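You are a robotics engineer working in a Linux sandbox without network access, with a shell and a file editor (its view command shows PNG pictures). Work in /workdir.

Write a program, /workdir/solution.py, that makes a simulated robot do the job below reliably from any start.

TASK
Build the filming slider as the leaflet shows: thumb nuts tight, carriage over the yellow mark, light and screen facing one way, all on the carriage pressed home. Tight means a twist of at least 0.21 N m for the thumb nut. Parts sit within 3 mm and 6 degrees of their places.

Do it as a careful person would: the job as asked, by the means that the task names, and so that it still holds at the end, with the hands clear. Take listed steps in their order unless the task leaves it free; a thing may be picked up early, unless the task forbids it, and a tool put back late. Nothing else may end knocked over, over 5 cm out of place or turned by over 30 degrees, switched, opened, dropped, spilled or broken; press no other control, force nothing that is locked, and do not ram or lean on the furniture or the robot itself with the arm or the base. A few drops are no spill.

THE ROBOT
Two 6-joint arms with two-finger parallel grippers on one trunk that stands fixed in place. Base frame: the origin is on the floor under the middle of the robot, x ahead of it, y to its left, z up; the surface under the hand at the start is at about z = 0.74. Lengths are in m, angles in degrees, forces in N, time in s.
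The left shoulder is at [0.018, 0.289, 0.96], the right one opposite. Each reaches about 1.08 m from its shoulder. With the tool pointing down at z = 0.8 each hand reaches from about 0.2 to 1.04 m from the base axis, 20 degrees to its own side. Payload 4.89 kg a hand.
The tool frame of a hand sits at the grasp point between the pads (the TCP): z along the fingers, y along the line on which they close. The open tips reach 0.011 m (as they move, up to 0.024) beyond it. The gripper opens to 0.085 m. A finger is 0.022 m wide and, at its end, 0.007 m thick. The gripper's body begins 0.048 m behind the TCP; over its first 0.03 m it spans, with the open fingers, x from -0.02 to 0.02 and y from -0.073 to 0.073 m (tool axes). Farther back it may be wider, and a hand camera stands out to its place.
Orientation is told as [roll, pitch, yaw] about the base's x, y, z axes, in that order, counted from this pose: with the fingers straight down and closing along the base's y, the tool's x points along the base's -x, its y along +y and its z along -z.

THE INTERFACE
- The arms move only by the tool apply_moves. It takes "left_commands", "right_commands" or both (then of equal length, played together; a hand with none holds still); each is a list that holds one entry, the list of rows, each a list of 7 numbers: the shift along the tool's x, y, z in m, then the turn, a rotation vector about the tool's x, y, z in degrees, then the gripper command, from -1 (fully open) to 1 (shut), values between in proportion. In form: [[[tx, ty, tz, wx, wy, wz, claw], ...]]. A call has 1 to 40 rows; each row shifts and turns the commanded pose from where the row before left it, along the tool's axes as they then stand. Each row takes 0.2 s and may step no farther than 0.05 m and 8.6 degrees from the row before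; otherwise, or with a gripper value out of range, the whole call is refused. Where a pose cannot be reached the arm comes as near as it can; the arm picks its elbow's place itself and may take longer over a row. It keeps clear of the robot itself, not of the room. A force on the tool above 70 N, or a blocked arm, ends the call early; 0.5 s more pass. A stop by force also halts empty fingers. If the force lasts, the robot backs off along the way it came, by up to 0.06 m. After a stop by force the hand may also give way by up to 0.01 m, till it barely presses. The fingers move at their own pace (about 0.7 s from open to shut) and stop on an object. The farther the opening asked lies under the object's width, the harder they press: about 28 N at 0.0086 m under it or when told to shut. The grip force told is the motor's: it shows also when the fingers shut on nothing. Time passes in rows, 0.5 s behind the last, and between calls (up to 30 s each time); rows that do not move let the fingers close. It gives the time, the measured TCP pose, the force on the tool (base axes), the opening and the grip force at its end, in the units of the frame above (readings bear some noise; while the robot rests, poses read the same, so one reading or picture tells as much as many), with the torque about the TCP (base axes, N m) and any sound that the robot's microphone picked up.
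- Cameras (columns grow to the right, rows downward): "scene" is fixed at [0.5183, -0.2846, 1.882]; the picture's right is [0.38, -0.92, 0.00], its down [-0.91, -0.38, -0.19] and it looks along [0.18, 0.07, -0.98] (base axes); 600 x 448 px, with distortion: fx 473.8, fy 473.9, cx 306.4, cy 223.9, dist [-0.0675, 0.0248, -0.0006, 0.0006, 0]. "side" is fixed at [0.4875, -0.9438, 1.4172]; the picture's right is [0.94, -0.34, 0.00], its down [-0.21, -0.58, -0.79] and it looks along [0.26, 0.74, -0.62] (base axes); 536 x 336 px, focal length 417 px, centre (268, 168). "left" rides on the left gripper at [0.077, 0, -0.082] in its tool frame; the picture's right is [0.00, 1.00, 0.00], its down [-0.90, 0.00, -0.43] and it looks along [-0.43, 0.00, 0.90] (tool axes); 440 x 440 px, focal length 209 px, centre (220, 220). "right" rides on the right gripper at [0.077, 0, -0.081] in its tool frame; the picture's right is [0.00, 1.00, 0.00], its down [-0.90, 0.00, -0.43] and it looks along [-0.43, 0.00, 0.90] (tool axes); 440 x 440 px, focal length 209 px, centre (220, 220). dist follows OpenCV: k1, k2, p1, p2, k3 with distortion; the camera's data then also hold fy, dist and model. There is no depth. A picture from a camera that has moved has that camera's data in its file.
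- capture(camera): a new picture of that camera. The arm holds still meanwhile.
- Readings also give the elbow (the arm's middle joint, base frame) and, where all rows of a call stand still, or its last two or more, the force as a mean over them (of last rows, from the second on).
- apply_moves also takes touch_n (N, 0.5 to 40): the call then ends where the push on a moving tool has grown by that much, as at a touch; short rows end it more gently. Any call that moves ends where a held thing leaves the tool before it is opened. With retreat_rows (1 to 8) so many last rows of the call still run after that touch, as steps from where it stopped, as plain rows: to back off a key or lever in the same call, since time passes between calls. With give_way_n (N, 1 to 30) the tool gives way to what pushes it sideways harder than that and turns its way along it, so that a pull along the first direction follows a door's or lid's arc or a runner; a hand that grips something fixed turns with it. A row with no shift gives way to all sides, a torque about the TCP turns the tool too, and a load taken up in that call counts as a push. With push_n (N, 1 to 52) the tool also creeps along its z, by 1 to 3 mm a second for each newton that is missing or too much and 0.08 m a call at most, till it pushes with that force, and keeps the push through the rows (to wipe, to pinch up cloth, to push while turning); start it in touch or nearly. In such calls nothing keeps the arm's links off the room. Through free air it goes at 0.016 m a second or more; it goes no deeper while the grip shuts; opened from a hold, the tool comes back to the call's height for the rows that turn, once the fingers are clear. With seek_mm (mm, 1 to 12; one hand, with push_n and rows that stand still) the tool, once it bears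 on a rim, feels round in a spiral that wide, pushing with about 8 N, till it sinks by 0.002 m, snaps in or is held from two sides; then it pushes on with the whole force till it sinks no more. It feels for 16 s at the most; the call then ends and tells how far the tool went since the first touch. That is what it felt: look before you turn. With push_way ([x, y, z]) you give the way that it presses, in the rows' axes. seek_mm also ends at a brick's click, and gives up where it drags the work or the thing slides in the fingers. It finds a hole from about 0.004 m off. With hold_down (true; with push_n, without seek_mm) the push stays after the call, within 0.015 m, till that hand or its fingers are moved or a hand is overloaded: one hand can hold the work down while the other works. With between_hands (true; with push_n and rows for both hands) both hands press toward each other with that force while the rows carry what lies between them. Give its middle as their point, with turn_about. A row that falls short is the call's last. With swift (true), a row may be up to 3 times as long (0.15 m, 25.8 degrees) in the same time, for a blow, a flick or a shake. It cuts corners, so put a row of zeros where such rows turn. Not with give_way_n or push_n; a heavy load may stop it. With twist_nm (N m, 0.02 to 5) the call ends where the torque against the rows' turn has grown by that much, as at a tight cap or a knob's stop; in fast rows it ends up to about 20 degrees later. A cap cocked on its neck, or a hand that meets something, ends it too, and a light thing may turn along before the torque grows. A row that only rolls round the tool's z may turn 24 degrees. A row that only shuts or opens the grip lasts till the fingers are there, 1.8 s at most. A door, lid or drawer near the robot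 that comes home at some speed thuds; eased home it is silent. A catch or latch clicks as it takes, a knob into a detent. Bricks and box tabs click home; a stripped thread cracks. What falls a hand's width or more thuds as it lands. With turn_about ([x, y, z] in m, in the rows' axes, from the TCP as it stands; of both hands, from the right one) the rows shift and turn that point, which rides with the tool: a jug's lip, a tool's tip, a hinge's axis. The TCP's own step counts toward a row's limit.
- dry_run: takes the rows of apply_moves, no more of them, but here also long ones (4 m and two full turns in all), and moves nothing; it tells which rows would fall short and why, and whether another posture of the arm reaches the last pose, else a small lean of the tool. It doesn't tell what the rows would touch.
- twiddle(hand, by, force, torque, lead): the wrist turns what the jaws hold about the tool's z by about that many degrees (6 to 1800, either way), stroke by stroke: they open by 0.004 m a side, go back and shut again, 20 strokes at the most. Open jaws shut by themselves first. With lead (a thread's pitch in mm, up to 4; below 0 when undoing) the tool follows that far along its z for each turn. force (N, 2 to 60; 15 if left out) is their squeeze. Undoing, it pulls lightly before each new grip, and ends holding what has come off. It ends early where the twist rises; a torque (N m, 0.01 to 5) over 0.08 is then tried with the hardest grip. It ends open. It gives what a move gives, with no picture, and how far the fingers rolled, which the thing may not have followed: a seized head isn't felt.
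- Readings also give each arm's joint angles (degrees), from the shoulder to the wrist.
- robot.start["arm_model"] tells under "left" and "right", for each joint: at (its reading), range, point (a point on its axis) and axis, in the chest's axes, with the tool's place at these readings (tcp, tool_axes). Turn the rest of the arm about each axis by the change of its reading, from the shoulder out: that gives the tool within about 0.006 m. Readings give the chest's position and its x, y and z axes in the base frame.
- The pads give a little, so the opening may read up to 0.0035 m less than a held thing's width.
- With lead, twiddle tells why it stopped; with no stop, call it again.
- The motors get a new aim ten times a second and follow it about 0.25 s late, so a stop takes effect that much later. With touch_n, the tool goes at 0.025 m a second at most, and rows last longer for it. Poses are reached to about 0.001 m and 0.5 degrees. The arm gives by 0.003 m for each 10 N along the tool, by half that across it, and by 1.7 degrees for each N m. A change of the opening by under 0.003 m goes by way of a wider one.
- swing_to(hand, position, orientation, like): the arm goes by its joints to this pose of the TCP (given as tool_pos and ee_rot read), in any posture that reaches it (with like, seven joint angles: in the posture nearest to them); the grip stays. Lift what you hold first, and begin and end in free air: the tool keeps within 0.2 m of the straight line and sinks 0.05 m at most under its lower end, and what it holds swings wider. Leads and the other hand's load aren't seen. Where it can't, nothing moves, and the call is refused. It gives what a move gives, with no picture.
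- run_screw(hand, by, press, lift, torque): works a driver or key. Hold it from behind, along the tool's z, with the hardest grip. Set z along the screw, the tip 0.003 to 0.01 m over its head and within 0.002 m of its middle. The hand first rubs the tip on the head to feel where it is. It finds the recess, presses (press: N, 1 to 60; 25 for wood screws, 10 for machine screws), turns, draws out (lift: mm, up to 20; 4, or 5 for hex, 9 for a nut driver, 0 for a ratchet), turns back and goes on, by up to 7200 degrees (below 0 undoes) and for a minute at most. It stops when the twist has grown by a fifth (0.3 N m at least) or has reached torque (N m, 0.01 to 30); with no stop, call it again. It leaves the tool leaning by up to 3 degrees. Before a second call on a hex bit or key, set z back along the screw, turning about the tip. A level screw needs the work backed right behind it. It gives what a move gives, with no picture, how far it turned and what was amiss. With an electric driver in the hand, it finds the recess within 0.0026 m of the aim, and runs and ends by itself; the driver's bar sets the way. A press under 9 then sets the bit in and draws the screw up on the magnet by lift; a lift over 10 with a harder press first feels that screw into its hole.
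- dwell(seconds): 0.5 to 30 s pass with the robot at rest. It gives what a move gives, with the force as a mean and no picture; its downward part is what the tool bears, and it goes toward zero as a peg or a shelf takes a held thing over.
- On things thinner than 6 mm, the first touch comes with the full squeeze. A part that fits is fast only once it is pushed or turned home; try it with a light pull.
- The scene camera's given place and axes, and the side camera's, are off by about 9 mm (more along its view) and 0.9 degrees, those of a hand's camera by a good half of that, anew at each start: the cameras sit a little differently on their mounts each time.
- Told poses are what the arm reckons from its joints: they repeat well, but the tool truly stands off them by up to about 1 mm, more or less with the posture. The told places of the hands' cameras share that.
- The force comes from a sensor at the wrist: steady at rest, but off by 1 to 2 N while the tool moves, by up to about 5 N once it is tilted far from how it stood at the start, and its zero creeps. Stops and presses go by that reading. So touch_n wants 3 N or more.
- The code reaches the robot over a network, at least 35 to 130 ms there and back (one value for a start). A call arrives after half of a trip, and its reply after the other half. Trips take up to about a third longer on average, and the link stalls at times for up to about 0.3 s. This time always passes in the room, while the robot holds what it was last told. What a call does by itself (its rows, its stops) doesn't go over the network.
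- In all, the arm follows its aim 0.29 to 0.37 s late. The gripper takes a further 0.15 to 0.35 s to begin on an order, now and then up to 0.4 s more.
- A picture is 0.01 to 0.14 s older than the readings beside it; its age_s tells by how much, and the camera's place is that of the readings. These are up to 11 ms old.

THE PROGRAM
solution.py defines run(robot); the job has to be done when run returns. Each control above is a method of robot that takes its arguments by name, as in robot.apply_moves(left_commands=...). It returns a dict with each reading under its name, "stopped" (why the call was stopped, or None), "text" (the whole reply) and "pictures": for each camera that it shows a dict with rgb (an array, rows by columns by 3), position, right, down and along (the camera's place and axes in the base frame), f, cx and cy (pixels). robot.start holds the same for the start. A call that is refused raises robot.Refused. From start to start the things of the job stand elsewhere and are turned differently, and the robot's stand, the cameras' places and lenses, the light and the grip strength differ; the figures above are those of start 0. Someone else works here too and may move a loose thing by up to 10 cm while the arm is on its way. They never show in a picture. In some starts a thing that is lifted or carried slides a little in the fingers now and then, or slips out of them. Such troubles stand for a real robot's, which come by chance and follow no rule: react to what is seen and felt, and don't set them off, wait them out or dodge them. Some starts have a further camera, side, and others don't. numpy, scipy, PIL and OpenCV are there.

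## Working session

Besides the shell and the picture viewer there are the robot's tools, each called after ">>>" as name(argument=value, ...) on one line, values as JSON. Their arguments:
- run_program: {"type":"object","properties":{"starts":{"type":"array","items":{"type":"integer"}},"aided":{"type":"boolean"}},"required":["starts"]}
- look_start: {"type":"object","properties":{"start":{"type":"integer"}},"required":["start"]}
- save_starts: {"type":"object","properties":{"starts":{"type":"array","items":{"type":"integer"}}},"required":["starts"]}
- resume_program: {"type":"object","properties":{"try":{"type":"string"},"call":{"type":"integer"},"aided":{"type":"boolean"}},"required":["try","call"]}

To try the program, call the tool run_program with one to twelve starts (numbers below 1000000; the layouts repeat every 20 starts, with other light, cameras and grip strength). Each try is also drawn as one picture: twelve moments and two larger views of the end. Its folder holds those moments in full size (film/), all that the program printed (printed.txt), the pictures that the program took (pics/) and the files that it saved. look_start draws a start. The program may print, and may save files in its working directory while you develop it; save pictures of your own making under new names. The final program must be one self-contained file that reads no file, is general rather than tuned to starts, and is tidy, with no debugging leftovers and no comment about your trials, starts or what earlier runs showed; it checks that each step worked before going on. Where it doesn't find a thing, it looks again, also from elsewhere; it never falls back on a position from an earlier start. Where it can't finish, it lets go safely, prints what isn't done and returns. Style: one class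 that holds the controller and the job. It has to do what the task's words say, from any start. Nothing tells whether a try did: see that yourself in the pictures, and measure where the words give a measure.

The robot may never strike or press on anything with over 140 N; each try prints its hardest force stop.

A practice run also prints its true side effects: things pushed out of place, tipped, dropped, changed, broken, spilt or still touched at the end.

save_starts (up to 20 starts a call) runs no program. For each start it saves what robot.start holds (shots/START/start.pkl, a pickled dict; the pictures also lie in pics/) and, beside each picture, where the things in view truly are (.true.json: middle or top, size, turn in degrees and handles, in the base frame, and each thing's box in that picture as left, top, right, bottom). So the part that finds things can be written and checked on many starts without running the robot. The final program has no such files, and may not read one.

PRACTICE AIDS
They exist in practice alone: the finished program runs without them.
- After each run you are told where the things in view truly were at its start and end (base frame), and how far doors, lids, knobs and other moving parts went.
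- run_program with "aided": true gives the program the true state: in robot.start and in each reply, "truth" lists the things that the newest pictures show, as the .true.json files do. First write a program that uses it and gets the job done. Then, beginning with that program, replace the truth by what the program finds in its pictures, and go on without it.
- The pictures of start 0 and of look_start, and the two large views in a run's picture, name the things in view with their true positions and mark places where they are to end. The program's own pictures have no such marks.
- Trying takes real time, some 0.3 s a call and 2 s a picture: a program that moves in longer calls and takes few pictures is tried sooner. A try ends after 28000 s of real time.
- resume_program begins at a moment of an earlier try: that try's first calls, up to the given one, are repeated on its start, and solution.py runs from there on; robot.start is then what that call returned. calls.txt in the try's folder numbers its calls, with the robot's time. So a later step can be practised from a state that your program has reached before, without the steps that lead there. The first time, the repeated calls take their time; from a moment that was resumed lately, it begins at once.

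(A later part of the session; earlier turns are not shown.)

```bash
cd /workdir && awk '/STEP clamp/{n++} n==2' runs/011*/log.txt | sed -n 1,62p | cut -c1-200 | tail -42; awk '/STEP rail/{n++} n==2' runs/011*/log.txt | sed -n 1,60p | cut -c1-200 | grep -A8 "^near" | head -20
```

```text
SLID
bed [-0.59 -0.07 0.87 | 0.04 0.01 -0.36]
hover [0.91 1.90 40.95 | 0.87 -0.21 0.35]
   #172 315.6 apply r 4  (0.59 -0.3021 0.8368) F (0.3 -0.3 -1) T (0.06 0.04 0.02) w 0.03 42.6 
   #173 look right
hold 0.6733 [0.29 -0.09 0.01 | -0.00 -0.03 0.03] 0.9702 [1.25 -0.62 -2.32 | -0.03 0.45 0.04]
SLID
bed [-0.27 -0.51 0.70 | 0.05 0.01 0.09]
hover [0.66 -0.11 35.76 | -0.58 -0.08 0.22]
   #174 317.6 apply r 4  (0.5898 -0.3025 0.8315) F (-0.1 0.1 -0.8) T (0.01 0.01 0.01) w 0.03 42.9 
near [0.82 -0.09 30.45 | -0.08 0.42 -0.38]
   #175 318.8 apply r 2  (0.59 -0.301 0.8302) F (-0.2 0 -0.7) T (0.01 -0.02 0.01) w 0.03 43.1 
near [-0.44 0.12 29.15 | -0.08 -0.08 0.22]
   #176 319.9 apply r 2  (0.5901 -0.3009 0.8288) F (0.2 0.2 -0.6) T (-0.02 0.04 0.02) w 0.03 42.9 
near [-0.54 0.22 27.75 | -0.08 -0.08 0.22]
   #177 321.0 apply r 2  (0.5898 -0.302 0.8296) F (0 0.1 -1.2) T (0.01 0.01 0) w 0.03 43 
near [0.59 0.09 28.54 | 0.32 -0.19 -0.38]
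   #178 322.2 apply r 2  (0.5899 -0.3021 0.8285) F (-0.1 0.1 -1.2) T (0 0 0) w 0.03 42.6 
near [0.66 0.00 27.45 | -0.08 -0.08 0.22]
   #179 323.3 apply r 2  (0.5893 -0.3006 0.8278) F (-0.1 -0.7 -1.4) T (0.13 0 0.01) w 0.03 42.9 
near [-0.99 -0.58 26.75 | -0.08 0.22 -0.18]
   #180 326.1 apply r 15 {'touch_n': 5} (0.5898 -0.3003 0.811) F (-0.3 0 0.8) T (0.01 -0.06 0.02) w 0.03 42.7 stopped in row 11 (right hand): the force on the tool changed by as mu
down [-1.24 -0.09 9.95 | -0.08 0.12 -0.18]
   #181 look right
   #182 328.9 apply r 10 {'push_n': 25} (0.5902 -0.3003 0.8109) F (-4.8 -0.8 24.3) T (-0.04 0.16 0) w 0.03 42.6 
pressed [-1.19 0.35 9.85 | 0.02 0.02 -0.18]
   #183 look right
   #184 331.3 apply r 2  (0.5903 -0.3002 0.811) F (-0.1 -0.4 0.3) T (0.07 0 0.01) w 0.0409 0 
   #185 332.6 apply r 3  (0.5891 -0.3011 0.8254) F (0.1 0.1 -0.7) T (-0.01 0.01 0) w 0.0409 0 
   #186 334.2 apply r 4  (0.5897 -0.301 0.8655) F (-0.1 0 -0.8) T (0.01 -0.01 0.01) w 0.0851 0.1 
   #187 look right
bed [-0.15 0.39 0.21 | -0.00 -0.06 0.01]
placed clamp [-0.12 0.09 0.27 | 0.14 0.03 -0.29] (0.9602 125)
CHECKPOINT 187
STEP nut left (-8.024e-16 2.332e-13) 6.186
   #188 342.1 apply r 18  (0.4212 -0.6613 1.039) F (-0.5 0.4 -0.5) T (-0.04 -0.06 0.02) w 0.0851 0 
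   #189 347.5 apply l 23  (0.7425 0.1795 0.8514) F (0.3 -0.2 0.5) T (0.03 0.03 0.03) w 0.0851 0 
   #190 look left
sight nut 0.5193
   #191 349.6 apply l 6  (0.7425 0.1804 0.7921) F (0.3 -0.2 0.8) T (0.02 0.02 0.04) w 0.0383 0 
   #192 look left
sight nut 0.5155
near [-0.32 0.14 15.36 | 0.40 0.18 -0.01]
   #127 248.4 apply r 10 {'touch_n': 5} (0.5591 -0.148 0.7931) F (-0.1 -0.1 0.8) T (0.25 -0.02 0) w 0.0149 42.9 stopped in row 9 (right hand): the force on the tool changed by as muc
down [-0.20 0.24 4.06 | 0.40 -0.32 -0.10]
   #128 look right
   #129 251.2 apply r 10 {'push_n': 25} (0.5594 -0.1471 0.79) F (-5.4 0.1 24.5) T (0.17 0.19 -0.07) w 0.0149 42.8 
pressed [0.66 -0.16 0.96 | 0.20 -0.22 -0.10]
   #130 look right
   #131 253.7 apply r 2  (0.5595 -0.1472 0.79) F (-0.3 -0.2 -0.3) T (0.05 -0.04 0.01) w 0.0257 0.1 
   #132 255.0 apply r 3  (0.5585 -0.1479 0.8069) F (0 0.1 -1) T (0.01 0.01 -0.01) w 0.0257 0 
```

```bash
cd /workdir && awk '/STEP clamp/{n++} n==2' runs/011*/log.txt | sed -n 1,22p | cut -c1-200;  awk '/STEP clamp/{n++} n==1' runs/011*/log.txt | grep -B2 -A3 "^down"| cut -c1-200; python3 rec.py 011_start2 167 171 173 181 183 187 half=130 c=220,230 N=480
```

```text
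STEP clamp right (-100.8 -2.575e-13) 7.056
   #159 298.1 apply r 17  (0.5558 -0.4373 0.8468) F (0.1 0.1 0.2) T (-0.01 0.03 0.03) w 0.0851 0 
   #160 look right
sight clamp 0.7069
   #161 300.1 apply r 6  (0.5583 -0.438 0.788) F (0 0.1 -0.1) T (0.01 0.02 0.03) w 0.0413 0.2 
   #162 look right
sight clamp 0.6458
   #163 301.3 apply r 1  (0.5584 -0.438 0.782) F (-0.1 0.1 -0.1) T (0 0.01 0.02) w 0.0413 0.1 
   #164 302.8 apply r 4 {'touch_n': 7} (0.5585 -0.437 0.7649) F (0.2 0 -0.4) T (0.03 0.04 0.02) w 0.0413 0 
   #165 303.7 apply r 1  (0.5584 -0.438 0.7649) F (0.2 0 -0.4) T (0.01 0.05 0.01) w 0.0413 0.1 
   #166 305.5 apply r 2  (0.5584 -0.438 0.7651) F (-0.2 -0.1 -0.1) T (0.03 -0.01 0) w 0.03 43 
   #167 look right
match (0.9327 132)
grasped 0.03 [-1.38 -0.60 0.00 | 0.00 0.00 0.03] [-1.24 -0.89 0.20 | -0.10 -0.40 -0.02]
hold 0.9334 [0.05 0.01 -0.01 | -0.00 -0.09 -0.01] 0.9367 [-0.06 0.01 0.26 | -0.02 -0.46 -0.01]
   #168 307.5 apply r 5  (0.5582 -0.4381 0.8002) F (0.1 -0.4 -0.8) T (0.07 0.03 0) w 0.03 42.3 
   #169 311.9 apply r 18  (0.5913 -0.3035 0.8575) F (-0.1 0 -0.9) T (0.01 -0.02 0) w 0.03 42.7 
   #170 313.7 apply r 5  (0.5905 -0.3032 0.8445) F (0.2 -0.1 -1.1) T (0.04 0.05 0.02) w 0.03 43.4 
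   #171 look right
hold 0.5449 [0.14 -0.08 -0.01 | -0.00 -0.08 0.02] 0.7131 [-0.92 -0.58 2.60 | 0.01 -0.72 -0.15]
SLID
bed [-0.59 -0.07 0.87 | 0.04 0.01 -0.36]
near [-0.08 -0.19 30.20 | 0.19 -0.01 0.03]
   #151 284.8 apply r 17 {'touch_n': 5} (0.5863 0.008 0.8006) F (-0.1 0.5 0.5) T (-0.01 -0.02 0.01) w 0.03 42.7 stopped in row 17 (right hand): the force on the tool changed by as mu
down [-0.16 -0.06 -0.70 | -0.01 -0.01 0.03]
   #152 look right
   #153 287.6 apply r 10 {'push_n': 25} (0.5863 0.0084 0.8004) F (-5.4 -3.2 23.9) T (-0.05 0.21 0.02) w 0.03 43 
pressed [0.24 -0.11 -0.90 | -0.11 -0.01 0.03]
```

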